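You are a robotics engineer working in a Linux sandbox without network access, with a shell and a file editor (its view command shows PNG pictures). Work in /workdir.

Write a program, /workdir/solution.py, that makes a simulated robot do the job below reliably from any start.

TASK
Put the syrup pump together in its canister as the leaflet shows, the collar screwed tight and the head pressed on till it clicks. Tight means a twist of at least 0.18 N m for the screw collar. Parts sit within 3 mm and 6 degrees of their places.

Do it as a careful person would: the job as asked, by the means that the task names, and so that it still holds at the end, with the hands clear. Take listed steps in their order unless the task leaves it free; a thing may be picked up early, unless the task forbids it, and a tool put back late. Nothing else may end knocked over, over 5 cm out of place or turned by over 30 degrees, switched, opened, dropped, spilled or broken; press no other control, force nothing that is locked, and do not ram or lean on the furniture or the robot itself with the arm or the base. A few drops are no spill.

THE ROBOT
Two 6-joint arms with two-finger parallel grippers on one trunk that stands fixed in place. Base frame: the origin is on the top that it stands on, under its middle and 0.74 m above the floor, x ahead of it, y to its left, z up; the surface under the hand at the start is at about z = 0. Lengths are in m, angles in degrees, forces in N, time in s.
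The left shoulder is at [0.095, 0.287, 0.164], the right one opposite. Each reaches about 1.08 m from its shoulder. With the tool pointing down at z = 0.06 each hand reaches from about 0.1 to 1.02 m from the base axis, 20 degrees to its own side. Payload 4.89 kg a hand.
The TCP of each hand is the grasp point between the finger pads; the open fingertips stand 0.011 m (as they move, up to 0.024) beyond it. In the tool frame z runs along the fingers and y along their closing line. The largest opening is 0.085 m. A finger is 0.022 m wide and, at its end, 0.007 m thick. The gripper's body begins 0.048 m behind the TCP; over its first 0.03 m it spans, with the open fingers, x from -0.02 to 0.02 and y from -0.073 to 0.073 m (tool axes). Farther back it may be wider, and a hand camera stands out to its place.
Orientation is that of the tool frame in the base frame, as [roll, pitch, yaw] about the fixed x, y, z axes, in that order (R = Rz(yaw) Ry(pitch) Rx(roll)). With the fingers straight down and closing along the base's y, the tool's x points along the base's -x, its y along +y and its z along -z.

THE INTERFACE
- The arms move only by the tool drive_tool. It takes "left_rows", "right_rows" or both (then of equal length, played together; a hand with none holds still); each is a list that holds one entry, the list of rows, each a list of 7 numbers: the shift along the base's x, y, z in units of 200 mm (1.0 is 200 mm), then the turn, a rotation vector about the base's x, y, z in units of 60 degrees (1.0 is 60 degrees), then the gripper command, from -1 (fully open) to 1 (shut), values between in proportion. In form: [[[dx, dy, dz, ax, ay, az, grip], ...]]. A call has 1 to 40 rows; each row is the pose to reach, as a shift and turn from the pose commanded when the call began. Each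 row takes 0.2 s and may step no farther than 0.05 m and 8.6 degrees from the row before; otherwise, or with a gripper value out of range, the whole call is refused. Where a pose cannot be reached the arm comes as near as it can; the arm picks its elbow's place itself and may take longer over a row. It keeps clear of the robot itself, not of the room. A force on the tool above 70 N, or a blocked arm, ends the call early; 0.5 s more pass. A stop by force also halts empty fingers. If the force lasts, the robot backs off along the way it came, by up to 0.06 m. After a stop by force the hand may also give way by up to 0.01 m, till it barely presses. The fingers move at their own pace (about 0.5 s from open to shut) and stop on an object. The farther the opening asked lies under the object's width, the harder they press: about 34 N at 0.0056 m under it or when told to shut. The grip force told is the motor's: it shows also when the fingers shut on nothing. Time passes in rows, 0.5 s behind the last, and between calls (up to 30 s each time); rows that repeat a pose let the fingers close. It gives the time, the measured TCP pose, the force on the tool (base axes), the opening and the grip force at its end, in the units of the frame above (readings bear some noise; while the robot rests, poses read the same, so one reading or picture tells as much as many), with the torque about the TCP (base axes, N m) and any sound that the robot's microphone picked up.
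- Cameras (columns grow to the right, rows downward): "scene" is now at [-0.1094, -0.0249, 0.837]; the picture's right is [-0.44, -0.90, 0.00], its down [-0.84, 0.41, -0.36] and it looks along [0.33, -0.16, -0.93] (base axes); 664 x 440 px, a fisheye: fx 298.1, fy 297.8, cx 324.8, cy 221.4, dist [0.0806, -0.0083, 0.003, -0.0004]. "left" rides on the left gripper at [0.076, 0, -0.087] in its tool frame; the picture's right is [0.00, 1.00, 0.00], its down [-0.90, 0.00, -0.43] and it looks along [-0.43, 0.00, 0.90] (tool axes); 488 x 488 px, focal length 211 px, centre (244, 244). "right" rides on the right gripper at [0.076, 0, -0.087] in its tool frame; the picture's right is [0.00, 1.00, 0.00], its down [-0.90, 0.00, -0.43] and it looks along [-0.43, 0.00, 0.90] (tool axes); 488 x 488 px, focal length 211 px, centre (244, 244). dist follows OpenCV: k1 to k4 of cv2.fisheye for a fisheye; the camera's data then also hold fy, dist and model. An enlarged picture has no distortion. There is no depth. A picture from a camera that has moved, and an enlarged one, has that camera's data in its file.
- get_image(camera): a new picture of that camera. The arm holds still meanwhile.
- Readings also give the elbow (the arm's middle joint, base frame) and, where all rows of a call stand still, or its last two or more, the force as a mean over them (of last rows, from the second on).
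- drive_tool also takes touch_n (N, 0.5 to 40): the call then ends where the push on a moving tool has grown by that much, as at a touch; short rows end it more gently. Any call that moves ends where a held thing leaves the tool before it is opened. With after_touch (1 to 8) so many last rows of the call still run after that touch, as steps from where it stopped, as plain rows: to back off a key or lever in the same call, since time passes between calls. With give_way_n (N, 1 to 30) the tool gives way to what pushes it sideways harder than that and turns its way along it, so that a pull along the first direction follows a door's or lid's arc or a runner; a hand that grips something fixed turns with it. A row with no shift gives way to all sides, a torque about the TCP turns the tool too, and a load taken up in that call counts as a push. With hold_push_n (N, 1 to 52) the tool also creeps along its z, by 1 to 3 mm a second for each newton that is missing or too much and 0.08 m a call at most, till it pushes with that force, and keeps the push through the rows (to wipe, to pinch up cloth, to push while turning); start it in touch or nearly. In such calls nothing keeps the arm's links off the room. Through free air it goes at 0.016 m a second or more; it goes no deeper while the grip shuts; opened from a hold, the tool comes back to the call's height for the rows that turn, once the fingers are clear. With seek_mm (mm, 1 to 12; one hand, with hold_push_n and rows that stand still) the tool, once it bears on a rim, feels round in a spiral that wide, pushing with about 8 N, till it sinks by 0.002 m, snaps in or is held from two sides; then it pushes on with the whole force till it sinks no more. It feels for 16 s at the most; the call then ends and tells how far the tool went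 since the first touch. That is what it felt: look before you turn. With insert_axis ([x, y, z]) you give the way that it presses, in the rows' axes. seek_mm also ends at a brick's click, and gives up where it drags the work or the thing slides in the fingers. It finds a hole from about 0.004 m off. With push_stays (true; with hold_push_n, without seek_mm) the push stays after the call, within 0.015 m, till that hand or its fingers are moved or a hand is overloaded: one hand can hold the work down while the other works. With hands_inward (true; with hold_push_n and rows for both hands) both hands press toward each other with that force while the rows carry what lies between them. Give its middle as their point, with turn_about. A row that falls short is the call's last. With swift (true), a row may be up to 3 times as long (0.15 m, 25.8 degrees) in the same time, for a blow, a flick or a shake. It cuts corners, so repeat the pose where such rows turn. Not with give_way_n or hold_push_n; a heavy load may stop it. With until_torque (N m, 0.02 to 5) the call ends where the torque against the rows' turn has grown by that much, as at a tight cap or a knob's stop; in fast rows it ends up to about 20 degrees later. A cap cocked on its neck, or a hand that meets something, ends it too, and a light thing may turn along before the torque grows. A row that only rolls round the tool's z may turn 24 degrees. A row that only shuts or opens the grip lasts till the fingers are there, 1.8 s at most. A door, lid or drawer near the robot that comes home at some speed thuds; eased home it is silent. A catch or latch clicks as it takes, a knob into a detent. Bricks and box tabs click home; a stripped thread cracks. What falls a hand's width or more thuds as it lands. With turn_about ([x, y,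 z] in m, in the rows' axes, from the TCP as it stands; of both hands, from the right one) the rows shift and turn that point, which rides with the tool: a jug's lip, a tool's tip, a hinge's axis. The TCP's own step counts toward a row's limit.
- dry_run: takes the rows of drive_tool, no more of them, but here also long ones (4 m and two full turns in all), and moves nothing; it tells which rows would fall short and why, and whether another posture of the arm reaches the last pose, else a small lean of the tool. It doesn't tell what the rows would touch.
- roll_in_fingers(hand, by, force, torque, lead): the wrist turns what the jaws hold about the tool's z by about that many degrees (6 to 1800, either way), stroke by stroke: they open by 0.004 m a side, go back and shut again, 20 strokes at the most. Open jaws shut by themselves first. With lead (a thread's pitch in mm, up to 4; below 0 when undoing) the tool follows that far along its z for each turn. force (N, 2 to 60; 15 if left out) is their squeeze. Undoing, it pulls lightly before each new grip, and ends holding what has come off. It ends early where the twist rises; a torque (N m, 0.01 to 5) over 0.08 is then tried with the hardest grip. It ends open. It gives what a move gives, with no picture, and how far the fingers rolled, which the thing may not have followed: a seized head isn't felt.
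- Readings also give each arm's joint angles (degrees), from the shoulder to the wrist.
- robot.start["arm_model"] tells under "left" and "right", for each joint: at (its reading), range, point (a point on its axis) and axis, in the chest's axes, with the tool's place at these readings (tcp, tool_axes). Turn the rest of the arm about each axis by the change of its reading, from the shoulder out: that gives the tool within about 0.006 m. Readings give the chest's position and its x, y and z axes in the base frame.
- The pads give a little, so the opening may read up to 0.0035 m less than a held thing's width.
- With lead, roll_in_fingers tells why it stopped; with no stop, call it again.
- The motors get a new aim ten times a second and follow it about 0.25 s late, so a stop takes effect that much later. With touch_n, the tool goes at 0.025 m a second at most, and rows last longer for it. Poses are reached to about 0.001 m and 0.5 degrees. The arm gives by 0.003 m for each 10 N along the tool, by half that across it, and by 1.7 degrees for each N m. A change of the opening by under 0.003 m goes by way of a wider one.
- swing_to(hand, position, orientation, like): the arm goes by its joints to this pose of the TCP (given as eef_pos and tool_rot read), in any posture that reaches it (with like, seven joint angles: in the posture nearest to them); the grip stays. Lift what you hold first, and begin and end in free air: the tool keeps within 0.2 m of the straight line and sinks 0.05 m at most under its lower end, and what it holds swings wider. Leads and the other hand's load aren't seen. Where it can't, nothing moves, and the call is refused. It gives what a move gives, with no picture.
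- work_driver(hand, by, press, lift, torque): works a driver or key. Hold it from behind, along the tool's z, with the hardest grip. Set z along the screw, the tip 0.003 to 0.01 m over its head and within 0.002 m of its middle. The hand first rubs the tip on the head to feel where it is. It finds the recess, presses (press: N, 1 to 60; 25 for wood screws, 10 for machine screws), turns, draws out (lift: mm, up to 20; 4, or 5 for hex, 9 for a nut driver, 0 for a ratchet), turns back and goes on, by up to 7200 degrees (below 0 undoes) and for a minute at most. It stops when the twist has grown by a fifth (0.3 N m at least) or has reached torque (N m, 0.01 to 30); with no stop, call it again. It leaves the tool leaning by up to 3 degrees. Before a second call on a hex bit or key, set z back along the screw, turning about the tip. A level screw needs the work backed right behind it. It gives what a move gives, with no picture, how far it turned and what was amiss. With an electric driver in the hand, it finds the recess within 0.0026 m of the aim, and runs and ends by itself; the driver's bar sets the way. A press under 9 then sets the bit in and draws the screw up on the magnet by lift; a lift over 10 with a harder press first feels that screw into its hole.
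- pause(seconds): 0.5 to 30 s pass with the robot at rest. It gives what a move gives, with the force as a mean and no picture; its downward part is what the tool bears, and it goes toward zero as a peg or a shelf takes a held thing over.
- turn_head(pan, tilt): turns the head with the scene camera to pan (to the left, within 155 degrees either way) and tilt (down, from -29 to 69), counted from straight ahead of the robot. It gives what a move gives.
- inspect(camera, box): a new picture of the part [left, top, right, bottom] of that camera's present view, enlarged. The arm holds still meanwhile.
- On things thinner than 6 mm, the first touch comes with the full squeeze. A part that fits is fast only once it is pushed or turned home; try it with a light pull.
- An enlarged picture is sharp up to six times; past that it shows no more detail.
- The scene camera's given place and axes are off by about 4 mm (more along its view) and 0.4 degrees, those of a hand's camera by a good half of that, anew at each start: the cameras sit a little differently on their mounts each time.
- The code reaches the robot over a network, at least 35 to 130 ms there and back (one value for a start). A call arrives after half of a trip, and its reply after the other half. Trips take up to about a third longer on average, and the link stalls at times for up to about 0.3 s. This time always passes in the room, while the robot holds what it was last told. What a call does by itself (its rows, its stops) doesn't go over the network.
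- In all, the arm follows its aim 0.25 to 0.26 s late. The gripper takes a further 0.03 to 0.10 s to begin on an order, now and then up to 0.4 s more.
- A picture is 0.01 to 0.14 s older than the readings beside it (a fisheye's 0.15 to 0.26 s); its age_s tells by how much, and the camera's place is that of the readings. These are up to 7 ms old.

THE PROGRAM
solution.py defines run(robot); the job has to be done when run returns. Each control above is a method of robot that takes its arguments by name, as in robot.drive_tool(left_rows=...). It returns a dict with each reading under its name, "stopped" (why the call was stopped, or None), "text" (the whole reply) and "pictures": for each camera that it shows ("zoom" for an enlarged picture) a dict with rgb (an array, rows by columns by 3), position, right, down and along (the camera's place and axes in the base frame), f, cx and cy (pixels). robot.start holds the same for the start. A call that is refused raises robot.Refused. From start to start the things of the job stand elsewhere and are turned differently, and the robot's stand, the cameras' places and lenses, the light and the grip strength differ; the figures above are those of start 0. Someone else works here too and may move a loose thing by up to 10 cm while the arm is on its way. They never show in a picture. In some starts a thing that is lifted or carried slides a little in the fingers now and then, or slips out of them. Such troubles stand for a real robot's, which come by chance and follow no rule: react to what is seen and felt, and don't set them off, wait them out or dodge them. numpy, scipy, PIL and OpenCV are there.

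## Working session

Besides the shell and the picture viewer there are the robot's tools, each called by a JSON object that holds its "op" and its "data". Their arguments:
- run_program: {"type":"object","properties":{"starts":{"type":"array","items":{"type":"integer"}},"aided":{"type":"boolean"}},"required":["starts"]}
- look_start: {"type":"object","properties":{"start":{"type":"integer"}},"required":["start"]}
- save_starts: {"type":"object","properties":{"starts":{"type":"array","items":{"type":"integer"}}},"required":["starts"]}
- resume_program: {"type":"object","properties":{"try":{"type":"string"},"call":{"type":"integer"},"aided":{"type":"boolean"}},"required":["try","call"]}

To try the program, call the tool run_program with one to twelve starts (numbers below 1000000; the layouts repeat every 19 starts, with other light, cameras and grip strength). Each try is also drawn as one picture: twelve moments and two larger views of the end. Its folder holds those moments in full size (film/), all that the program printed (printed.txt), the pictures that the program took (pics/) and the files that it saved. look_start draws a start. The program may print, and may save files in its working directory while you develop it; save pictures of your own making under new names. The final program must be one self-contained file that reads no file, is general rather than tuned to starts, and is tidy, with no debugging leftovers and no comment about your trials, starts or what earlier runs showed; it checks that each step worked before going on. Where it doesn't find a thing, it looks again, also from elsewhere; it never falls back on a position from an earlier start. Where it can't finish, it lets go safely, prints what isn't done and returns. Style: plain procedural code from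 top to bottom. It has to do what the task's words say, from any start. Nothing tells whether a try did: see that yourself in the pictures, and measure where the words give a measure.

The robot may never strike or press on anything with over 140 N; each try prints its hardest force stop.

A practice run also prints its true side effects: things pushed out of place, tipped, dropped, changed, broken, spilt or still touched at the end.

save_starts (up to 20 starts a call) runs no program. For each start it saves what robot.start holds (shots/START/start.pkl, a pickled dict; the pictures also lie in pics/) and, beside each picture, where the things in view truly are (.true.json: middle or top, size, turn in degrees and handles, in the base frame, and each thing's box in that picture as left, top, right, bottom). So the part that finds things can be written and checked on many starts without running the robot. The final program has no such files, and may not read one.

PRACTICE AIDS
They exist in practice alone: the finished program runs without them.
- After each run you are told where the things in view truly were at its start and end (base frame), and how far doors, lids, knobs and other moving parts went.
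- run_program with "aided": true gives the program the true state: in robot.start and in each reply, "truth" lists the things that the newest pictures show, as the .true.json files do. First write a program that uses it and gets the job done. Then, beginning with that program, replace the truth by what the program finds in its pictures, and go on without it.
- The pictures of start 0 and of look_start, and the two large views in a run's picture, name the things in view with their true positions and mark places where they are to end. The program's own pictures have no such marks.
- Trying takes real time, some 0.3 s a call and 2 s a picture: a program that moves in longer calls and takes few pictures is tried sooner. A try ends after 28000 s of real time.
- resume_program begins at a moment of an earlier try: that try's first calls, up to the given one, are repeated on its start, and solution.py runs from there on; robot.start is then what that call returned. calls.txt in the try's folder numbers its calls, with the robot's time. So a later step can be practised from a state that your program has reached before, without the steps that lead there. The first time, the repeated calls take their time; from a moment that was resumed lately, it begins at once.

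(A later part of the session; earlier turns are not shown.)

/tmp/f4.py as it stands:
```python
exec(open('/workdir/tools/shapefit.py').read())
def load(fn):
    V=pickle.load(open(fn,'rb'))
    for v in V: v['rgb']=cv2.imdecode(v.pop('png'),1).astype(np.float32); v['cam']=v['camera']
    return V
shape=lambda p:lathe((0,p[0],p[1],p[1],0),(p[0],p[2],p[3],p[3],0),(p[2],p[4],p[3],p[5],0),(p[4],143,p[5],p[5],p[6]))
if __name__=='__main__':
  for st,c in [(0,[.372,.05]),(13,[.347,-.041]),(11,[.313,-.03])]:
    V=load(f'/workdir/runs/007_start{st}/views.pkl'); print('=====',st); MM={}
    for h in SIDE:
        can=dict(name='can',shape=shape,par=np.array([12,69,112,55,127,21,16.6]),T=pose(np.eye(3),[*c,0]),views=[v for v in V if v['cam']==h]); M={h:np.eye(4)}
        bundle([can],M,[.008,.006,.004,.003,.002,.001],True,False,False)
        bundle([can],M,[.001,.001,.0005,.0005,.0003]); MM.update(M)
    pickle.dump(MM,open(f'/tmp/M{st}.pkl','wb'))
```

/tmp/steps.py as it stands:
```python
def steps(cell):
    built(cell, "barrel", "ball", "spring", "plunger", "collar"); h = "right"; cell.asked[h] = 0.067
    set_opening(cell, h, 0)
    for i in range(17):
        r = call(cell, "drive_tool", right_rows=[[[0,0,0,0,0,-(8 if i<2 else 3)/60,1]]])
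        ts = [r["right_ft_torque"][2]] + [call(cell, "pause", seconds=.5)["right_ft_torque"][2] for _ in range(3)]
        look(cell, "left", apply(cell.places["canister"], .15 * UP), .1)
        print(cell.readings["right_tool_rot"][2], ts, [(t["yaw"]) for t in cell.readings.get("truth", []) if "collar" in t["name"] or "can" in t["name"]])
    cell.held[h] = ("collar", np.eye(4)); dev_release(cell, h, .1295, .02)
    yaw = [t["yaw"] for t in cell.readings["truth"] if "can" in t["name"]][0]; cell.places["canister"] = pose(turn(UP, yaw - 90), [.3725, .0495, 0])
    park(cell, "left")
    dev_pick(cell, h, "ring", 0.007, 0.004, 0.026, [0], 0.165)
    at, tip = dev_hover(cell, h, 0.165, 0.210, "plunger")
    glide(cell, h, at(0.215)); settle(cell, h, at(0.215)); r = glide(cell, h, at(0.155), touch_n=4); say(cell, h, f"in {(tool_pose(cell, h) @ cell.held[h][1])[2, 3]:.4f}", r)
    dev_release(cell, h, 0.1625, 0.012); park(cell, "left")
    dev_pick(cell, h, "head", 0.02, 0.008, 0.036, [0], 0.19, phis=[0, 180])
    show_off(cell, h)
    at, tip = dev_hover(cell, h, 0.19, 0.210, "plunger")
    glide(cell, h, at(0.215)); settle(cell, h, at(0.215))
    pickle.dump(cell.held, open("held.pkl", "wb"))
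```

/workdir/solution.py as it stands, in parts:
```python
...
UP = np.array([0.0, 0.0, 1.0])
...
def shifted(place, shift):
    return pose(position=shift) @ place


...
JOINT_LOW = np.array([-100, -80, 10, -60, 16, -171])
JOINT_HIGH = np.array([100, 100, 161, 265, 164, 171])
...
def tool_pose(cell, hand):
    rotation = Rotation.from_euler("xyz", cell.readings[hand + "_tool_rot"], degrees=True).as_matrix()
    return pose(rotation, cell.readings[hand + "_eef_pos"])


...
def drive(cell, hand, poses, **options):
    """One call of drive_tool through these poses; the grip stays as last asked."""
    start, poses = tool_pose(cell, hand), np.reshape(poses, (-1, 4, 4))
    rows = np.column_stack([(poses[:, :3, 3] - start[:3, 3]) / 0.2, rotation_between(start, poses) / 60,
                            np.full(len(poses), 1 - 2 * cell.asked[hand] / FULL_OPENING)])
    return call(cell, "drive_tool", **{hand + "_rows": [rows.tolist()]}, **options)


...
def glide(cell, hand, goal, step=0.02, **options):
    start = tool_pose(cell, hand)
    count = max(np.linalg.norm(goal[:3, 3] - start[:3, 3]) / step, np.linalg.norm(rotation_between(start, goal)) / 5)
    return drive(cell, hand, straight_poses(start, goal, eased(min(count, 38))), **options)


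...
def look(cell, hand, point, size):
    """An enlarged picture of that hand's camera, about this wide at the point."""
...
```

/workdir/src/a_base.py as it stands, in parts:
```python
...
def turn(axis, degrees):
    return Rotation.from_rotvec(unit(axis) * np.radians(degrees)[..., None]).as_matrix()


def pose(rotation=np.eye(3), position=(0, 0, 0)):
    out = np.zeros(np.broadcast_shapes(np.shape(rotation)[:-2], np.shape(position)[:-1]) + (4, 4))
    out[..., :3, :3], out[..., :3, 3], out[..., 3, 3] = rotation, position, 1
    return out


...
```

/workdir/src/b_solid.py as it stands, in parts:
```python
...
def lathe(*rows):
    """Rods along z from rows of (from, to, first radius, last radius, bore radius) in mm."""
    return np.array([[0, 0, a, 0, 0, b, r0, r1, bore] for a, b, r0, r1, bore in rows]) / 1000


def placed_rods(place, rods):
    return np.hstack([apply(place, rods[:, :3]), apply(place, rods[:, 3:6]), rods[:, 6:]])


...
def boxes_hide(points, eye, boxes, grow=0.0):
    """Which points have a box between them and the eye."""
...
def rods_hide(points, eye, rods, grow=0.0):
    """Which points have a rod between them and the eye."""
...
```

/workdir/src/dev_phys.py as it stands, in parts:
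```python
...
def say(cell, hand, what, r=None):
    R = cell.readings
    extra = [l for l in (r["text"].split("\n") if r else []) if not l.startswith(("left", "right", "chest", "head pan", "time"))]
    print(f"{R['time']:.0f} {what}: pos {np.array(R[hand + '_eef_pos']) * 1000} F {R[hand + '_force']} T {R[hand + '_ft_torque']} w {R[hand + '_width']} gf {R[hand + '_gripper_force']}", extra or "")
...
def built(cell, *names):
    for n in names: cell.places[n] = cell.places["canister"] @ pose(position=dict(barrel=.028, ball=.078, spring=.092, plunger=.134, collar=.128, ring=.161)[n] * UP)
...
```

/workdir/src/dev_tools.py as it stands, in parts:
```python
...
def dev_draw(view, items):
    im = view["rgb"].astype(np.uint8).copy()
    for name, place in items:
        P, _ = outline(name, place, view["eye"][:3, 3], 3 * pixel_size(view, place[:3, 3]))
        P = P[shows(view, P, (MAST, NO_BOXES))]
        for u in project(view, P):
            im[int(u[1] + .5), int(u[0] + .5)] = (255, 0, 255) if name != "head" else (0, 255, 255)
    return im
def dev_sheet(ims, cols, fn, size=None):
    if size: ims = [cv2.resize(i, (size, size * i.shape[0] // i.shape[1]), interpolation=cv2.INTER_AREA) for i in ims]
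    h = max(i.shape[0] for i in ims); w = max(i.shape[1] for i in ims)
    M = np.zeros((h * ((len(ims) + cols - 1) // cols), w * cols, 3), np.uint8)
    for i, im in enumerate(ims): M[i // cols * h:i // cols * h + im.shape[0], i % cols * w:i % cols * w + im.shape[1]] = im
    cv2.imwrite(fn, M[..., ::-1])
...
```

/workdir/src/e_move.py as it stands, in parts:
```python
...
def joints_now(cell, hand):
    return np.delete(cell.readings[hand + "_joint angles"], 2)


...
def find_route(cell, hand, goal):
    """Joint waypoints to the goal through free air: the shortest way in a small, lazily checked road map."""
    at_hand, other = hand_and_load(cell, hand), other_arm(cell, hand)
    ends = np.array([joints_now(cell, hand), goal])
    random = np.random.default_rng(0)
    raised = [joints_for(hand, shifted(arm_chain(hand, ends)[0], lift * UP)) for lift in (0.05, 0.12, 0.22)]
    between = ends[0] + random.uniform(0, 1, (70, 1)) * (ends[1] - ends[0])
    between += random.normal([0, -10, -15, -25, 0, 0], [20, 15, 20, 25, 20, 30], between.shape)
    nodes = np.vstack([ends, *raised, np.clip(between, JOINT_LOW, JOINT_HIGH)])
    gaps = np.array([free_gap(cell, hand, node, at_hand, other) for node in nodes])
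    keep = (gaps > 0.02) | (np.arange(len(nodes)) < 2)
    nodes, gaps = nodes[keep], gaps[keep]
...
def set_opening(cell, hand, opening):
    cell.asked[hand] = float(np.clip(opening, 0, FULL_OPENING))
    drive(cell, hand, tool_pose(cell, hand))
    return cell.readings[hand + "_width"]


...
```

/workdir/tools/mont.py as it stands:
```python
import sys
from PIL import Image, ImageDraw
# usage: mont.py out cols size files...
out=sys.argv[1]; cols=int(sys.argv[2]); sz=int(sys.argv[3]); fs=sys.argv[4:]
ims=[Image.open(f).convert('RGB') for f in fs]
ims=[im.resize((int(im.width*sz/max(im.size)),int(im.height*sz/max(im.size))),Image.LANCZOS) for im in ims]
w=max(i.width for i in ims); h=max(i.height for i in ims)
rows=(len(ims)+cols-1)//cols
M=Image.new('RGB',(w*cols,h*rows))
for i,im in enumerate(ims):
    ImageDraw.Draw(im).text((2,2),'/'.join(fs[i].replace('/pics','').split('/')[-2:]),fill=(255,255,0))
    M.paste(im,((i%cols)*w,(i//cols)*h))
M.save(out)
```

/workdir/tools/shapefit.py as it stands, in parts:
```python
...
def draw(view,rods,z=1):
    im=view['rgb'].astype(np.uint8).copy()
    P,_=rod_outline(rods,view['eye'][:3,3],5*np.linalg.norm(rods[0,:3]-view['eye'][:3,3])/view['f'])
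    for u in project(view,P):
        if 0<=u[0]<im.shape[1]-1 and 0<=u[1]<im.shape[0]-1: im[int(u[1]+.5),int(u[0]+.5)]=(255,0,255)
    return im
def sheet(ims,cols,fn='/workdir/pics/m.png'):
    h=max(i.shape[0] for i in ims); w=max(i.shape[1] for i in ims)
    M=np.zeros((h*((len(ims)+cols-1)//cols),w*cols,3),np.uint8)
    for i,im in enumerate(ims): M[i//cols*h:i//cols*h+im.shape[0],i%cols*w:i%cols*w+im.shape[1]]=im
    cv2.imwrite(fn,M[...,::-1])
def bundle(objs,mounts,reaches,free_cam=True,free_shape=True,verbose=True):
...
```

View /workdir/start0/pics/000_scene.png

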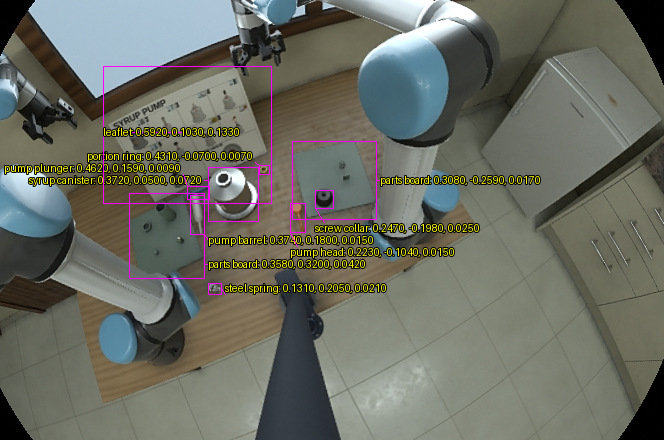

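```bash
cd /workdir; python3 -c "
import pickle
s=pickle.load(open('shots/0/start.pkl','rb'))
print(s.keys())
for h in ('left','right'):
    m=s['arm_model'][h]
    print(h, m if not isinstance(m,dict) else {k:(v if k!='joints' else None) for k,v in m.items()})
    for j in (m['joints'] if isinstance(m,dict) and 'joints' in m else []): print(j)
"; cat runs/009_start0/printed.txt | tail -20
```

```text
dict_keys(['stopped', 'text', 'time', 'left_eef_pos', 'left_tool_rot', 'left_force', 'left_ft_torque', 'left_width', 'left_gripper_force', 'left_joint angles', 'left_elbow', 'right_eef_pos', 'right_tool_rot', 'right_force', 'right_ft_torque', 'right_width', 'right_gripper_force', 'right_joint angles', 'right_elbow', 'chest position', 'chest axes', 'head pan, tilt', 'pictures', 'arm_model'])
left {'at': [-14.73, 9.23, 0.0, 81.99, 91.22, 90.0, -14.74], 'range': [[-170.0, 170.0], [-95.0, 112.0], [0.0, 0.0], [2.0, 164.0], [-66.0, 273.0], [-170.0, 170.0], [-175.0, 175.0]], 'point': [[0.06, 0.42, 0.0], [0.0951, 0.2865, 0.0], [0.0951, 0.2865, 0.0], [0.1277, 0.4306, 0.4195], [0.5067, 0.5303, 0.4112], [0.539, 0.4074, 0.4112], [0.6357, 0.4329, 0.3112]], 'axis': [[0.0, 0.0, -1.0], [-0.2543, 0.9671, 0.0], [0.0, 0.0, 0.0], [-0.2543, 0.9671, 0.0], [0.2543, -0.9671, 0.0], [0.9671, 0.2543, 0.0], [0.0, 0.0001, 1.0]], 'slides': [False, False, False, False, False, False, False], 'tcp': [0.6357, 0.4328, 0.1691], 'tool_axes': [[-1.0, 0.0, 0.0], [0.0, 1.0, -0.0001], [0.0, -0.0001, -1.0]]}
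right {'at': [12.5, 9.66, 0.0, 88.49, 98.16, 90.0, 12.5], 'range': [[-170.0, 170.0], [-95.0, 112.0], [0.0, 0.0], [2.0, 164.0], [-66.0, 273.0], [-170.0, 170.0], [-175.0, 175.0]], 'point': [[0.06, -0.42, 0.0], [0.0301, -0.2853, 0.0], [0.0301, -0.2853, 0.0], [0.1281, -0.3977, 0.419], [0.507, -0.3137, 0.3635], [0.4795, -0.1897, 0.3635], [0.5771, -0.1681, 0.2635]], 'axis': [[0.0, 0.0, 1.0], [-0.2164, 0.9763, 0.0], [0.0, 0.0, 0.0], [-0.2164, 0.9763, 0.0], [0.2164, -0.9763, 0.0], [-0.9763, -0.2164, -0.0002], [0.0002, 0.0001, -1.0]], 'slides': [False, False, False, False, False, False, False], 'tcp': [0.5772, -0.1681, 0.1214], 'tool_axes': [[-1.0, 0.0, -0.0002], [0.0, 1.0, 0.0001], [0.0002, 0.0001, -1.0]]}
358 roll: pos [372.4  49.6 166.1] F [-0.6, 0.3, -0.2] T [-0.01, -0.01, -0.01] w 0.067 gf 0.0 ['fingers rolled: 240.0', 'strokes: 3']
   truth [('syrup canister', [0.372, 0.05, 0.072], -165.0, 0, [0.0, 0.143]), ('pump plunger', [0.372, 0.051, 0.172], 62.0, 0, [0.134, 0.21]), ('screw collar', [0.372, 0.05, 0.148], -50.0, 0, [0.132, 0.165])]
376 roll: pos [372.5  49.7 165.3] F [0.3, 0.7, -0.4] T [0.01, 0.0, 0.02] w 0.0668 gf 0.1 ['fingers rolled: 240.0', 'strokes: 3']
   truth [('syrup canister', [0.372, 0.05, 0.072], -165.0, 0, [0.0, 0.143]), ('pump plunger', [0.372, 0.051, 0.172], 62.0, 0, [0.134, 0.21]), ('screw collar', [0.372, 0.05, 0.146], 72.0, 0, [0.13, 0.163])]
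397 roll: pos [372.7  49.9 165.5] F [-0.9, 0.2, 0.6] T [0.02, -0.01, 0.0] w 0.0658 gf 0.1 ['fingers rolled: 34.0', 'strokes: 3', 'stopped: the twist at the wrist rose to the torque asked for']
   truth [('syrup canister', [0.372, 0.05, 0.072], -169.0, 0, [0.0, 0.143]), ('pump plunger', [0.372, 0.05, 0.172], 59.0, 0, [0.134, 0.21]), ('screw collar', [0.372, 0.05, 0.146], 21.0, 0, [0.129, 0.162])]
_torque: [0.02, -0.01, 0.0]
right_width: 0.0658
right_gripper_force: 0.1
right_joint angles: [42.5, 13.0, 0.0, 102.8, 115.6, 89.6, -9.9]
right_elbow: [0.1253, -0.3515, 0.5773]
chest position: [0.0, 0.0001, 0.1641]
chest axes: [[1.0, 0.0, 0.0], [0.0, 1.0, 0.0], [0.0, 0.0, 1.0]]
head pan, tilt: [-26.2, 68.8]
fingers rolled: 34.0
strokes: 3
stopped: the twist at the wrist rose to the torque asked for the twist at the wrist rose to the torque asked for
```

```bash
cd /workdir; python3 - <<'E'
import re
s=open('/tmp/steps.py').read()
a=s.index("    set_opening(cell, h, 0)\n"); b=s.index('    cell.held[h] = ("collar"')
s=s[:a]+s[b:]
open('/tmp/steps.py','w').write(s)
s=open('src/e_move.py').read()
s=s.replace("ends = np.array([joints_now(cell, hand), goal])","ends = np.clip([joints_now(cell, hand), goal], JOINT_LOW + 0.01, JOINT_HIGH - 0.01)")
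open('src/e_move.py','w').write(s)
E
cat src/[a-g]_*.py src/dev_tools.py src/dev_phys.py /tmp/steps.py > solution.py; tail -14 solution.py | cut -c1-150
```

```text
def steps(cell):
    built(cell, "barrel", "ball", "spring", "plunger", "collar"); h = "right"; cell.asked[h] = 0.067
    cell.held[h] = ("collar", np.eye(4)); dev_release(cell, h, .1295, .02)
    yaw = [t["yaw"] for t in cell.readings["truth"] if "can" in t["name"]][0]; cell.places["canister"] = pose(turn(UP, yaw - 90), [.3725, .0495, 0])
    park(cell, "left")
    dev_pick(cell, h, "ring", 0.007, 0.004, 0.026, [0], 0.165)
    at, tip = dev_hover(cell, h, 0.165, 0.210, "plunger")
    glide(cell, h, at(0.215)); settle(cell, h, at(0.215)); r = glide(cell, h, at(0.155), touch_n=4); say(cell, h, f"in {(tool_pose(cell, h) @ cell.hel
    dev_release(cell, h, 0.1625, 0.012); park(cell, "left")
    dev_pick(cell, h, "head", 0.02, 0.008, 0.036, [0], 0.19, phis=[0, 180])
    show_off(cell, h)
    at, tip = dev_hover(cell, h, 0.19, 0.210, "plunger")
    glide(cell, h, at(0.215)); settle(cell, h, at(0.215))
    pickle.dump(cell.held, open("held.pkl", "wb"))
```

{"op": "resume_program", "data": {"try": "009_start0", "call": 228, "aided": true}}

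```text
start 0: the program ran to its end; ended at 515 s after 82 calls; force stops 0; side effects: pump head is still touched; picture: runs/011_start0/film.png
truly, at the start (base frame, m): syrup canister middle [0.372, 0.05, 0.072], turned -165.0 degrees; pump barrel middle [0.374, 0.18, 0.015], turned 80.0 degrees; steel spring middle [0.131, 0.205, 0.021], turned 9.0 degrees; pump plunger middle [0.462, 0.159, 0.009], turned -178.0 degrees; portion ring middle [0.431, -0.07, 0.007], turned 164.0 degrees; screw collar middle [0.247, -0.198, 0.025], turned 158.0 degrees; pump head middle [0.223, -0.104, 0.015], turned -99.0 degrees; leaflet middle [0.592, 0.103, 0.133], turned -91.0 degrees; parts board middle [0.308, -0.259, 0.017], turned -102.0 degrees; parts board middle [0.358, 0.32, 0.042], turned -90.0 degrees
truly, at the end (base frame, m): syrup canister middle [0.372, 0.05, 0.072], turned -169.0 degrees; pump plunger middle [0.372, 0.05, 0.172], turned 58.0 degrees; portion ring middle [0.372, 0.05, 0.169], turned -48.0 degrees; screw collar middle [0.372, 0.05, 0.146], turned 21.0 degrees; pump head middle [0.368, 0.079, 0.229], turned -169.0 degrees; leaflet middle [0.592, 0.103, 0.133], turned -91.0 degrees; parts board middle [0.358, 0.32, 0.042], turned -90.0 degrees; parts board middle [0.308, -0.259, 0.017], turned -102.0 degrees
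398 open: pos [372.6  50.1 165.5] F [0.7, -0.4, 0.3] T [0.0, -0.03, 0.01] w 0.0855 gf 0.1 
   truth [('syrup canister', [0.372, 0.05, 0.072], -169.0, 0), ('pump plunger', [0.372, 0.05, 0.172], 59.0, 0), ('portion ring', [0.431, -0.07, 0.007], 164.0, 0), ('screw collar', [0.372, 0.05, 0.146], 21.0, 0), ('pump head', [0.223, -0.104, 0.015], -99.0, 0)]
ring fit pos [431.61 -69.67  -0.47] z [-0.3  -0.62 57.29] 0.82
pick ring (np.float64(3.157991851770055), np.float64(0.0034918229530447164), 0, 250)
421 down: pos [431.3 -68.8  27.9] F [0.4, 0.8, -0.5] T [0.0, -0.02, 0.03] w 0.0377 gf 0.0 
426 shut: pos [431.7 -70.2  26. ] F [-0.4, -0.5, 0.4] T [-0.02, 0.03, -0.03] w 0.0239 gf 33.7 
428 lift: pos [430.8 -70.5  95. ] F [-0.1, -0.1, 0.4] T [0.0, 0.0, 0.02] w 0.0239 gf 33.4 
held ring pos [371.26  48.97 241.02] z [ 0.03 -0.2  57.3 ] -> pos [372.19  48.81 240.87] z [-1.06 -0.71 57.28] 0.71
target plunger pos [370.62  44.53 133.15] z [ 0.86  4.38 57.12] 0.58
445 in 0.1614: pos [371.  50. 188.] F [1.1, -0.7, 0.5] T [0.02, -0.05, -0.01] w 0.0239 gf 33.6 ["stopped in row 5 (right hand): the force on the tool changed by as much as was asked; the commanded pose now lies on the row's line, as far along as the tool got"]
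446 open: pos [370.1  50.5 188. ] F [0.0, 0.2, -0.4] T [0.02, 0.0, -0.01] w 0.0366 gf 0.1 
   truth [('syrup canister', [0.372, 0.05, 0.072], -169.0, 0), ('pump plunger', [0.372, 0.05, 0.172], 58.0, 0), ('portion ring', [0.372, 0.05, 0.169], -48.0, 0), ('screw collar', [0.372, 0.05, 0.146], 21.0, 0), ('pump head', [0.223, -0.104, 0.015], -99.0, 0)]
head fit pos [ 252.08 -109.88   -0.05] z [ 0.24  0.87 57.29] 0.62
pick head (np.float64(5.509242069237857), np.float64(0.0060338161188595585), 0, 180)
467 down: pos [ 253.1 -109.3   35.5] F [-0.7, -0.4, 1.1] T [-0.01, 0.0, 0.0] w 0.0485 gf 0.0 
471 shut: pos [ 252.2 -109.2   35.6] F [-0.1, -0.3, -0.3] T [-0.01, -0.02, -0.03] w 0.0353 gf 33.3 
472 lift: pos [ 251.4 -109.7  105.6] F [-0.4, -0.2, -1.2] T [-0.01, -0.03, 0.01] w 0.0353 gf 33.9 
held head pos [372.55  49.96 240.35] z [-0.12  0.1  57.3 ] -> pos [373.04  49.96 240.3 ] z [-0.12  0.35 57.29] 0.68
target plunger pos [372.36  50.69 135.33] z [ 0.85 -0.18 57.29] 0.6
```

View /workdir/runs/011_start0/show_head.png

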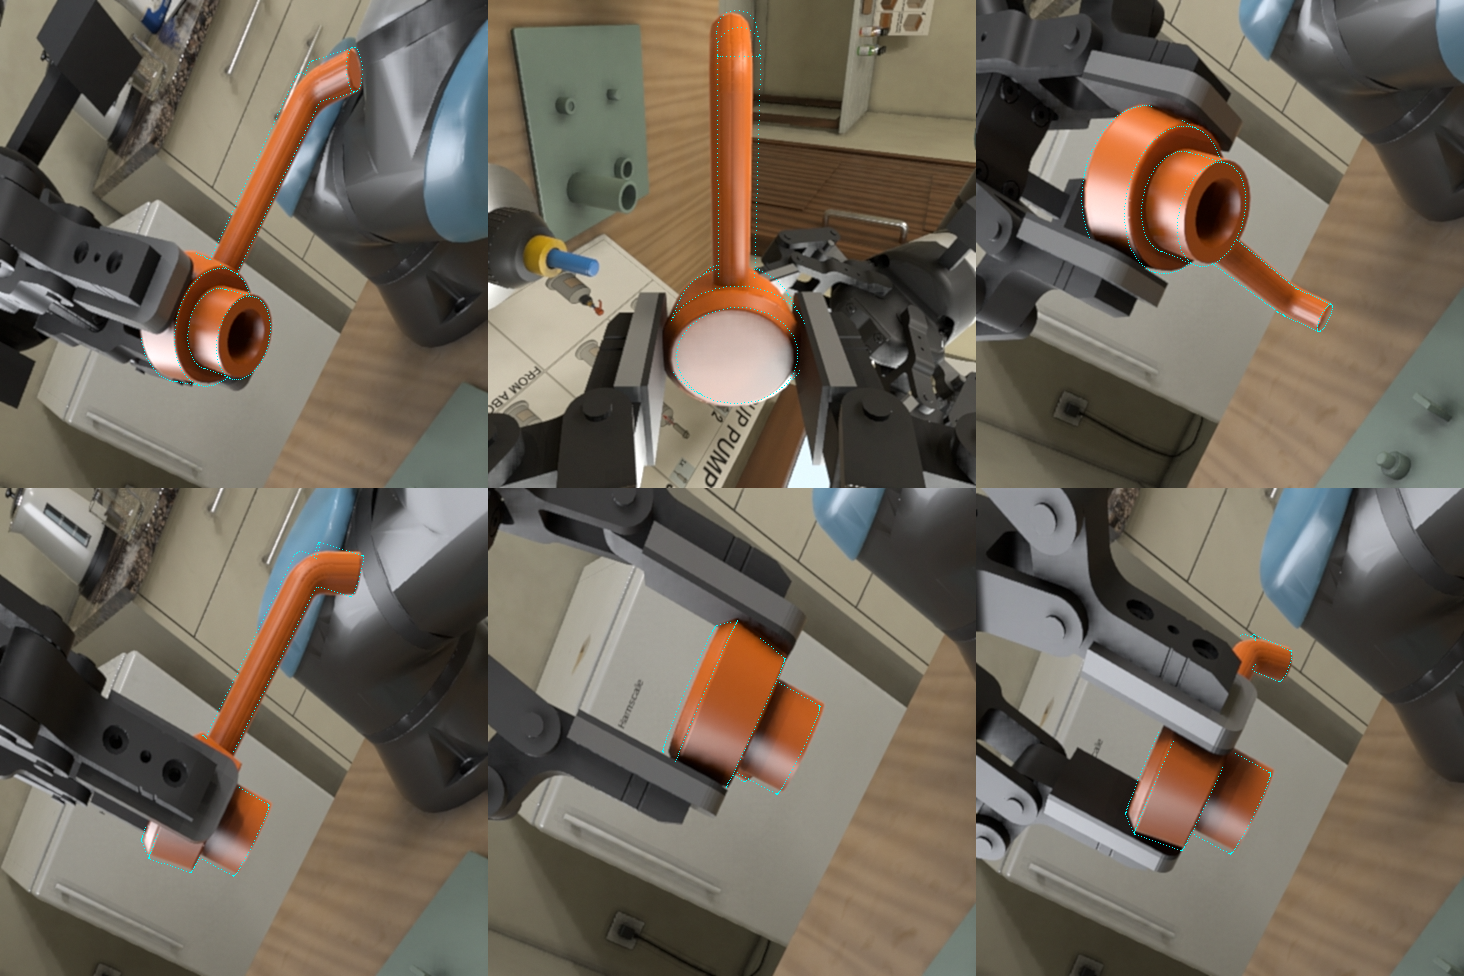

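```bash
cd /workdir/runs/011_start0; python3 -c "
import cv2,numpy as np
a=np.vstack([cv2.imread('hover_ring.png'),cv2.imread('hover_head.png')]); cv2.imwrite('/tmp/a.png',cv2.resize(a,None,fx=.75,fy=.75,interpolation=cv2.INTER_AREA))"; tail -3 calls.txt
```

```text
308 513.9 s drive_tool
309 514.6 s drive_tool
310 515.4 s drive_tool
```

View /tmp/a.png

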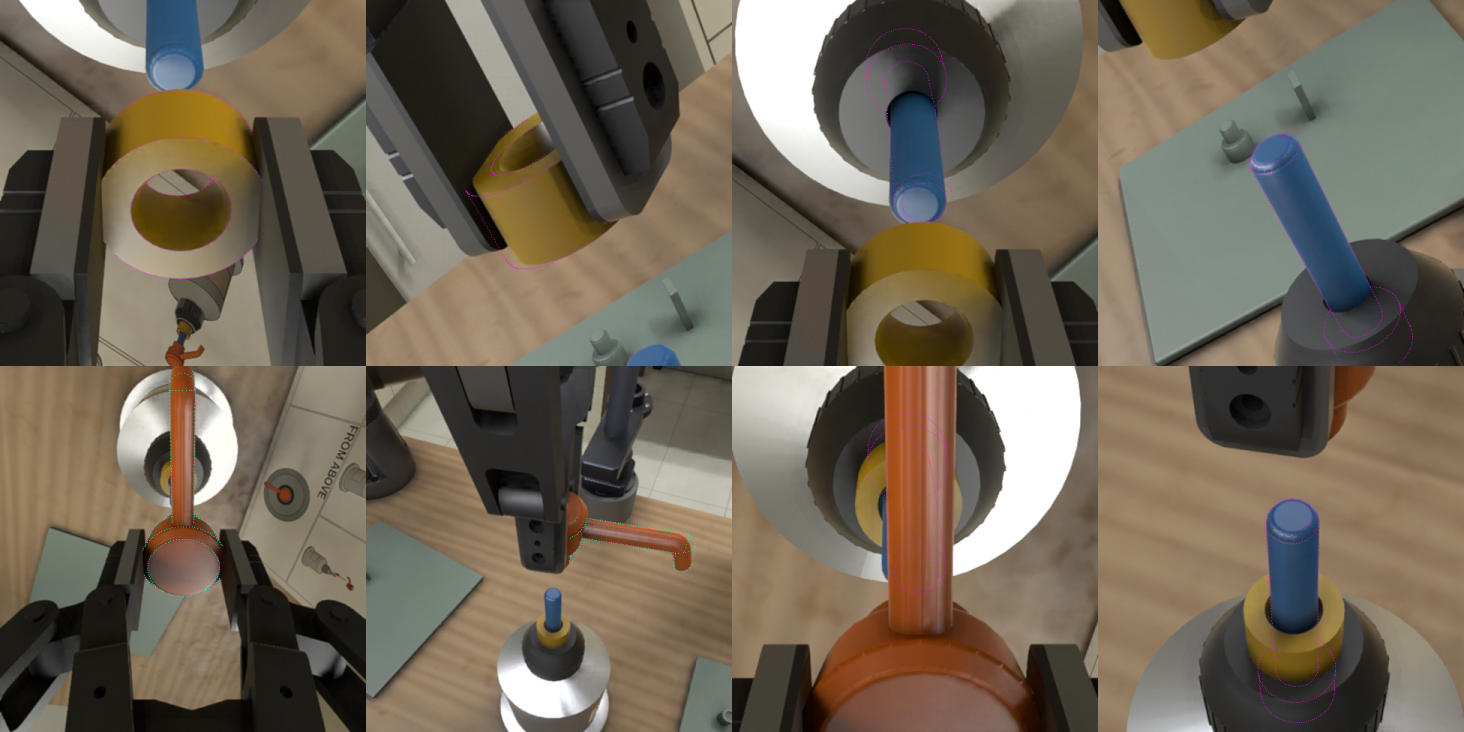

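```bash
cd /workdir; cat > /tmp/steps.py <<'E'

def steps(cell):
    built(cell, "barrel", "ball", "spring", "plunger", "collar", "ring"); h = "right"; cell.asked[h] = 0
    cell.places.pop("head"); T0 = tool_pose(cell, h); print(T0[:3, 3])
    for d in list(range(4, 70, 2)):
        r = drive(cell, h, shifted(T0, -d / 1000 * UP)); say(cell, h, f"d {d}", r)
        if abs(r["right_force"][2]) > 48 or r["stopped"]: break
        if "click" in r["text"]: print({k: v for k, v in r.items() if not k.startswith(("left", "right", "text", "chest"))})
    vs = [look(cell, "left", np.array([.372, .05, .19]), .12)]
    print("   truth", [(t["name"], t["centre"], t["yaw"], t["tilt"]) for t in cell.readings.get("truth", [])])
    say(cell, h, "up", glide(cell, h, shifted(T0, -0.02 * UP), touch_n=60 and 40))
    vs += [look(cell, "left", np.array([.372, .05, .19]), .12)]
    set_opening(cell, h, 0.05); glide(cell, h, shifted(T0, 0.05 * UP))
    vs += [look(cell, "left", np.array([.372, .05, .19]), .12)]
    print("   truth", cell.readings.get("truth", []))
    dev_sheet([dev_draw(v, []) for v in vs], 3, "press.png")
E
cat src/[a-g]_*.py src/dev_tools.py src/dev_phys.py /tmp/steps.py > solution.py
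```

```text
(no output)
```

{"op": "resume_program", "data": {"try": "011_start0", "call": 310, "aided": true}}

```text
start 0: the program ran to its end; ended at 543 s after 40 calls; force stops 0; side effects: none; picture: runs/012_start0/film.png
truly, at the start (base frame, m): syrup canister middle [0.372, 0.05, 0.072], turned -165.0 degrees; pump barrel middle [0.374, 0.18, 0.015], turned 80.0 degrees; steel spring middle [0.131, 0.205, 0.021], turned 9.0 degrees; pump plunger middle [0.462, 0.159, 0.009], turned -178.0 degrees; portion ring middle [0.431, -0.07, 0.007], turned 164.0 degrees; screw collar middle [0.247, -0.198, 0.025], turned 158.0 degrees; pump head middle [0.223, -0.104, 0.015], turned -99.0 degrees; leaflet middle [0.592, 0.103, 0.133], turned -91.0 degrees; parts board middle [0.308, -0.259, 0.017], turned -102.0 degrees; parts board middle [0.358, 0.32, 0.042], turned -90.0 degrees
truly, at the end (base frame, m): syrup canister middle [0.372, 0.05, 0.072], turned -169.0 degrees; pump plunger middle [0.372, 0.05, 0.172], turned 57.0 degrees; portion ring middle [0.372, 0.05, 0.169], turned -49.0 degrees; screw collar middle [0.372, 0.05, 0.146], turned 22.0 degrees; pump head middle [0.366, 0.078, 0.212], turned -170.0 degrees; leaflet middle [0.592, 0.103, 0.133], turned -91.0 degrees; parts board middle [0.358, 0.32, 0.042], turned -90.0 degrees; parts board middle [0.308, -0.259, 0.017], turned -102.0 degrees
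gf 29.9 
532 d 46: pos [374.4  51.  204.6] F [-1.8, -1.0, 17.5] T [0.01, 0.03, 0.01] w 0.0369 gf 28.1 
533 d 48: pos [373.8  49.2 202. ] F [-0.5, 1.5, 16.9] T [0.01, -0.02, 0.01] w 0.0369 gf 27.6 
534 d 50: pos [373.3  50.5 197.4] F [-1.9, -1.3, 10.6] T [-0.04, 0.0, 0.03] w 0.0369 gf 24.2 
534 d 52: pos [373.2  49.6 197.1] F [-2.5, 0.2, 10.6] T [0.04, 0.03, -0.01] w 0.0369 gf 24.4 
535 d 54: pos [374.1  50.1 197.2] F [-3.9, -0.9, 11.1] T [0.0, 0.12, -0.02] w 0.0364 gf 24.7 
536 d 56: pos [373.8  49.9 196.8] F [-4.8, 1.1, 17.7] T [-0.02, 0.21, 0.0] w 0.0363 gf 24.9 
537 d 58: pos [373.7  50.  196.6] F [-6.6, -3.1, 30.1] T [-0.21, 0.42, -0.05] w 0.0363 gf 24.9 
538 d 60: pos [373.7  50.2 196.4] F [-8.3, -5.8, 42.7] T [-0.11, 0.48, 0.16] w 0.0355 gf 25.2 
538 d 62: pos [373.7  50.3 195.4] F [-12.8, -8.8, 57.3] T [-0.23, 0.47, -0.03] w 0.037 gf 24.7 
   truth [('syrup canister', [0.372, 0.05, 0.072], -169.0, 0), ('pump plunger', [0.373, 0.05, 0.172], 57.0, 1), ('portion ring', [0.373, 0.05, 0.169], -49.0, 0), ('screw collar', [0.372, 0.05, 0.146], 22.0, 0), ('pump head', [0.369, 0.079, 0.212], -169.0, 1), ('leaflet', [0.592, 0.103, 0.133], -91.0, 0), ('parts board', [0.358, 0.32, 0.042], -90.0, 0), ('parts board', [0.308, -0.259, 0.017], -102.0, 0)]
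540 up: pos [373.9  50.4 205.1] F [-1.3, 0.5, 0.2] T [0.0, 0.0, -0.03] w 0.0357 gf 24.7 
   truth [{'name': 'syrup canister', 'centre': [0.372, 0.05, 0.072], 'size': [0.138, 0.138, 0.143], 'yaw': -169.0, 'tilt': 0, 'foot_top_z': [0.0, 0.143]}, {'name': 'pump plunger', 'centre': [0.372, 0.05, 0.172], 'size': [0.022, 0.022, 0.076], 'yaw': 57.0, 'tilt': 0, 'foot_top_z': [0.134, 0.21]}, {'name': 'portion ring', 'centre': [0.372, 0.05, 0.169], 'size': [0.024, 0.024, 0.014], 'yaw': -49.0, 'tilt': 0, 'foot_top_z': [0.162, 0.176]}, {'name': 'screw collar', 'centre': [0.372, 0.05, 0.146], 'size': [0.052, 0.052, 0.033], 'yaw': 22.0, 'tilt': 0, 'foot_top_z': [0.129, 0.162]}, {'name': 'pump head', 'centre': [0.366, 0.078, 0.212], 'size': [0.036, 0.094, 0.029], 'yaw': -170.0, 'tilt': 2, 'foot_top_z': [0.197, 0.227]}, {'name': 'leaflet', 'centre': [0.592, 0.103, 0.133], 'size': [0.42, 0.193, 0.265], 'yaw': -91.0, 'tilt': 0, 'foot_top_z': [0.0, 0.265]}, {'name': 'parts board', 'centre': [0.358, 0.32, 0.042], 'size': [0.22, 0.24, 0.083], 'yaw': -90.0, 'tilt': 0, 'foot_top_z': [0.0, 0.083]}, {'name': 'parts board', 'centre': [0.308, -0.259, 0.017], 'size': [0.22, 0.24, 0.034], 'yaw': -102.0, 'tilt': 0, 'foot_top_z': [0.0, 0.034]}]
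```

```bash
cd /workdir; head -26 runs/012_start0/printed.txt | cut -c1-220; python3 tools/mont.py /tmp/a.png 1 1464 runs/012_start0/press.png 2>/dev/null
```

```text
[0.37 0.05 0.25]
516 d 4: pos [373.2  49.7 246.5] F [0.8, -0.4, -0.1] T [0.01, 0.02, 0.01] w 0.035 gf 33.8 
517 d 6: pos [373.6  50.6 244.3] F [-1.6, -0.2, -0.5] T [-0.01, 0.0, -0.01] w 0.035 gf 33.5 
518 d 8: pos [374.4  50.3 243.4] F [-0.6, 0.3, 1.4] T [-0.01, 0.03, 0.03] w 0.035 gf 33.6 
519 d 10: pos [374.2  50.4 241.8] F [-0.8, 0.2, 4.6] T [-0.02, -0.02, 0.04] w 0.035 gf 33.9 
519 d 12: pos [374.4  51.  239. ] F [-1.9, -1.7, 6.9] T [-0.06, 0.07, 0.03] w 0.035 gf 33.5 
520 d 14: pos [374.6  49.7 237.4] F [-2.4, -0.1, 12.5] T [0.01, 0.13, 0.05] w 0.035 gf 34.1 
521 d 16: pos [372.9  50.3 233.5] F [-0.5, -0.4, 8.8] T [-0.01, 0.06, 0.04] w 0.035 gf 33.4 ['heard: snap']
522 d 18: pos [373.9  50.1 233.4] F [-1.3, -1.1, 10.8] T [0.04, 0.06, -0.03] w 0.035 gf 34.0 
522 d 20: pos [373.3  49.6 232.8] F [-1.4, 0.2, 16.8] T [-0.04, 0.08, -0.02] w 0.035 gf 33.5 
523 d 22: pos [373.7  50.4 232.6] F [-3.8, -2.0, 26.3] T [-0.07, 0.13, 0.01] w 0.035 gf 33.9 
524 d 24: pos [375.5  51.6 228.7] F [-0.4, -0.3, 29.7] T [-0.04, -0.07, -0.01] w 0.035 gf 33.8 
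525 d 26: pos [374.7  49.9 223.7] F [1.7, 0.3, 29.3] T [0.0, -0.07, 0.03] w 0.0351 gf 33.6 
525 d 28: pos [373.6  50.9 222.3] F [2.3, -0.6, 29.4] T [0.05, -0.21, 0.01] w 0.0351 gf 33.9 
526 d 30: pos [373.7  50.5 220.1] F [0.8, 1.8, 30.5] T [0.01, -0.13, 0.01] w 0.0345 gf 33.3 
527 d 32: pos [374.   49.9 218.3] F [1.6, 0.3, 30.3] T [0.07, -0.12, 0.01] w 0.0345 gf 33.1 
528 d 34: pos [374.4  50.3 216.9] F [0.2, -0.5, 29.3] T [0.0, -0.11, 0.01] w 0.0345 gf 33.6 
528 d 36: pos [372.1  49.5 209. ] F [-0.1, -0.7, 18.8] T [0.0, 0.02, -0.02] w 0.0363 gf 29.3 
529 d 38: pos [373.6  50.1 208.7] F [-0.9, -0.3, 12.9] T [0.0, 0.03, 0.02] w 0.0363 gf 29.5 
530 d 40: pos [373.8  50.1 208.8] F [-1.6, -0.1, 10.0] T [-0.05, 0.02, 0.0] w 0.0363 gf 29.5 
531 d 42: pos [373.7  49.9 208.8] F [-0.1, 0.6, 11.0] T [0.01, 0.01, 0.0] w 0.0363 gf 29.6 
532 d 44: pos [374.4  51.2 208.7] F [-2.9, -1.1, 19.3] T [-0.04, 0.02, 0.02] w 0.0369 gf 29.9 
532 d 46: pos [374.4  51.  204.6] F [-1.8, -1.0, 17.5] T [0.01, 0.03, 0.01] w 0.0369 gf 28.1 
533 d 48: pos [373.8  49.2 202. ] F [-0.5, 1.5, 16.9] T [0.01, -0.02, 0.01] w 0.0369 gf 27.6 
534 d 50: pos [373.3  50.5 197.4] F [-1.9, -1.3, 10.6] T [-0.04, 0.0, 0.03] w 0.0369 gf 24.2 
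534 d 52: pos [373.2  49.6 197.1] F [-2.5, 0.2, 10.6] T [0.04, 0.03, -0.01] w 0.0369 gf 24.4 
```

View /workdir/runs/012_start0/press.png

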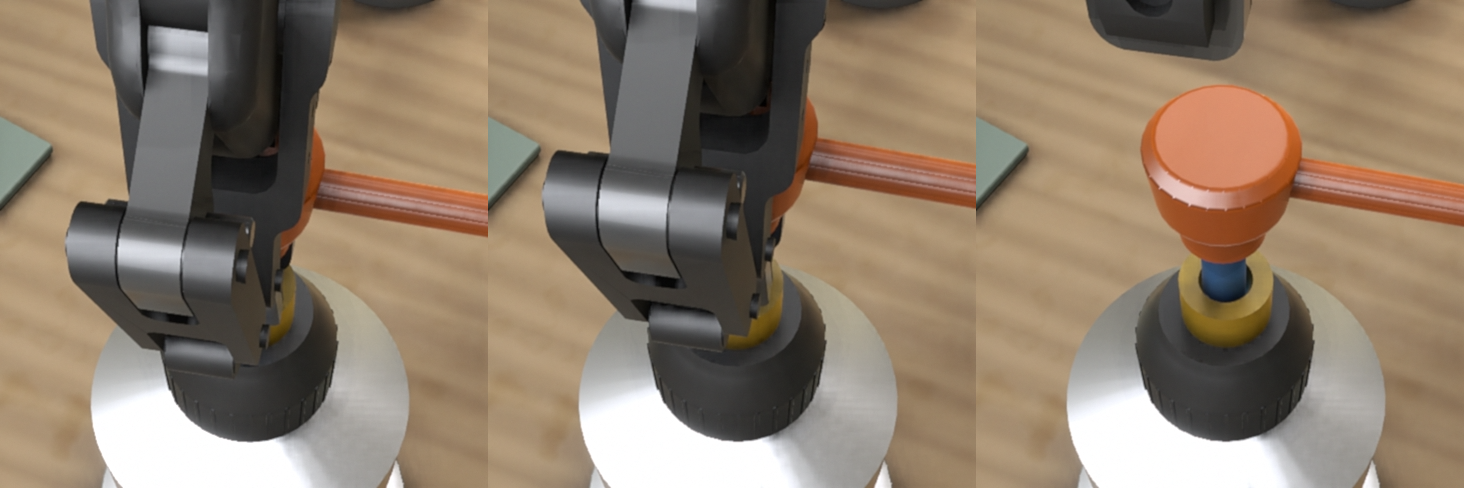

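```bash
cd /workdir; cat > /tmp/f6.py <<'E'
__name__='x'
exec(open('/tmp/f4.py').read())
M=pickle.load(open('/tmp/M0.pkl','rb'))
W=load('/workdir/runs/011_start0/views.pkl')
for v in W: v['hide']=(lambda P,e,v=v: rods_hide(P,e,v['robot'][0])|boxes_hide(P,e,v['robot'][1],.001))
def vs(*t): return [v for v in W if isinstance(v['tag'],str) and v['tag'] in t]
hs=lambda p: np.vstack([lathe((0,p[0],p[1],p[1],p[2]),(p[0],p[3],p[4],p[5],0),(p[3],29,p[5],p[6],0)),
   np.array([[15,0,p[7],p[8],0,p[9],p[10],p[10],0],[p[8],0,p[9],p[11],0,p[12],p[10],p[10],0],[p[11],0,p[12],p[13],0,p[14],p[10],p[15],0]])/1000])
S=[v for v in W if not isinstance(v['tag'],str)]
for v in S: v['carrier']=v['tag'][1] if v['cam']=='right' else shifted(v['tag'][1],[-.0008,.0004,0])
h=dict(name='head',shape=hs,par=np.array([12,11,7,25,17,18,14.7,20,66,18.5,4.4,70,14.5,72,5,4.4]),T=S[0]['tag'][2],views=S)
bundle([h],M,[.002,.001],False,False,False);bundle([h],M,[.002,.001,.001,.0005,.0005],False)
h2=dict(name='head',shape=hs,par=h['par'],T=pose(turn(UP,171),[.252,-.110,0]),views=vs('head'))
ring=dict(name='ring',shape=lambda p:lathe((0,14,p[0],p[0],p[1])),par=np.array([12,7.]),T=pose(np.eye(3),[.4315,-.07,0]),views=vs('ring'))
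bundle([h2,ring],M,[.002,.001],False,False,False);bundle([h2,ring],M,[.001,.001,.0005,.0005],False)
sheet([draw(v,placed_rods(v['carrier']@h['T'],hs(h['par']))) for v in S[:4]]+[draw(v,placed_rods(o['T'],o['shape'](o['par']))) for o in (h2,ring) for v in o['views']],4)
E
python3 /tmp/f6.py
```

```text
head pos [ 0.39  0.08 36.14] axis [ -0.87  -1.26 -57.28] 
  par [12.56 10.83  7.13 25.67 15.91 17.74 14.15 19.94 64.51 16.96  4.2  68.44 11.76 70.95  4.77  4.4 ] 
  sd  [0.04 0.02 0.06 0.05 0.03 0.04 0.07 0.08 0.14 0.14 0.02 0.11 0.19 0.09 0.15 0.05] 
  medres [0.5, 1.12, 0.42, 0.36, 0.47, 0.53]
left [2.99 1.2  4.17] [-0.06 -0.05 -0.03] sd [0. 0. 0.]
right [-3.93 -2.15  1.04] [-0.14  0.01  0.14] sd [0. 0. 0.]
head pos [ 252.02 -109.03   -0.23] axis [ 0.11 -0.91 57.29] 
  par [10.19 10.49  7.13 25.19 14.73 17.74 14.53 20.61 63.53 18.85  4.28 69.6  12.45 71.94  7.02  4.07] 
  sd  [0.69 0.24 2.   0.18 0.31 0.05 0.06 0.28 0.27 0.47 0.04 0.32 0.75 0.23 0.72 0.18] 
  medres [0.36, 0.19]
ring pos [431.52 -69.87  -0.5 ] axis [ 0.35  0.22 57.3 ] 
  par [12.92  7.44] 
  sd  [0.01 0.02] 
  medres [0.61, 0.53]
left [2.99 1.2  4.17] [-0.06 -0.05 -0.03] sd [0. 0. 0.]
right [-3.93 -2.15  1.04] [-0.14  0.01  0.14] sd [0. 0. 0.]
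```

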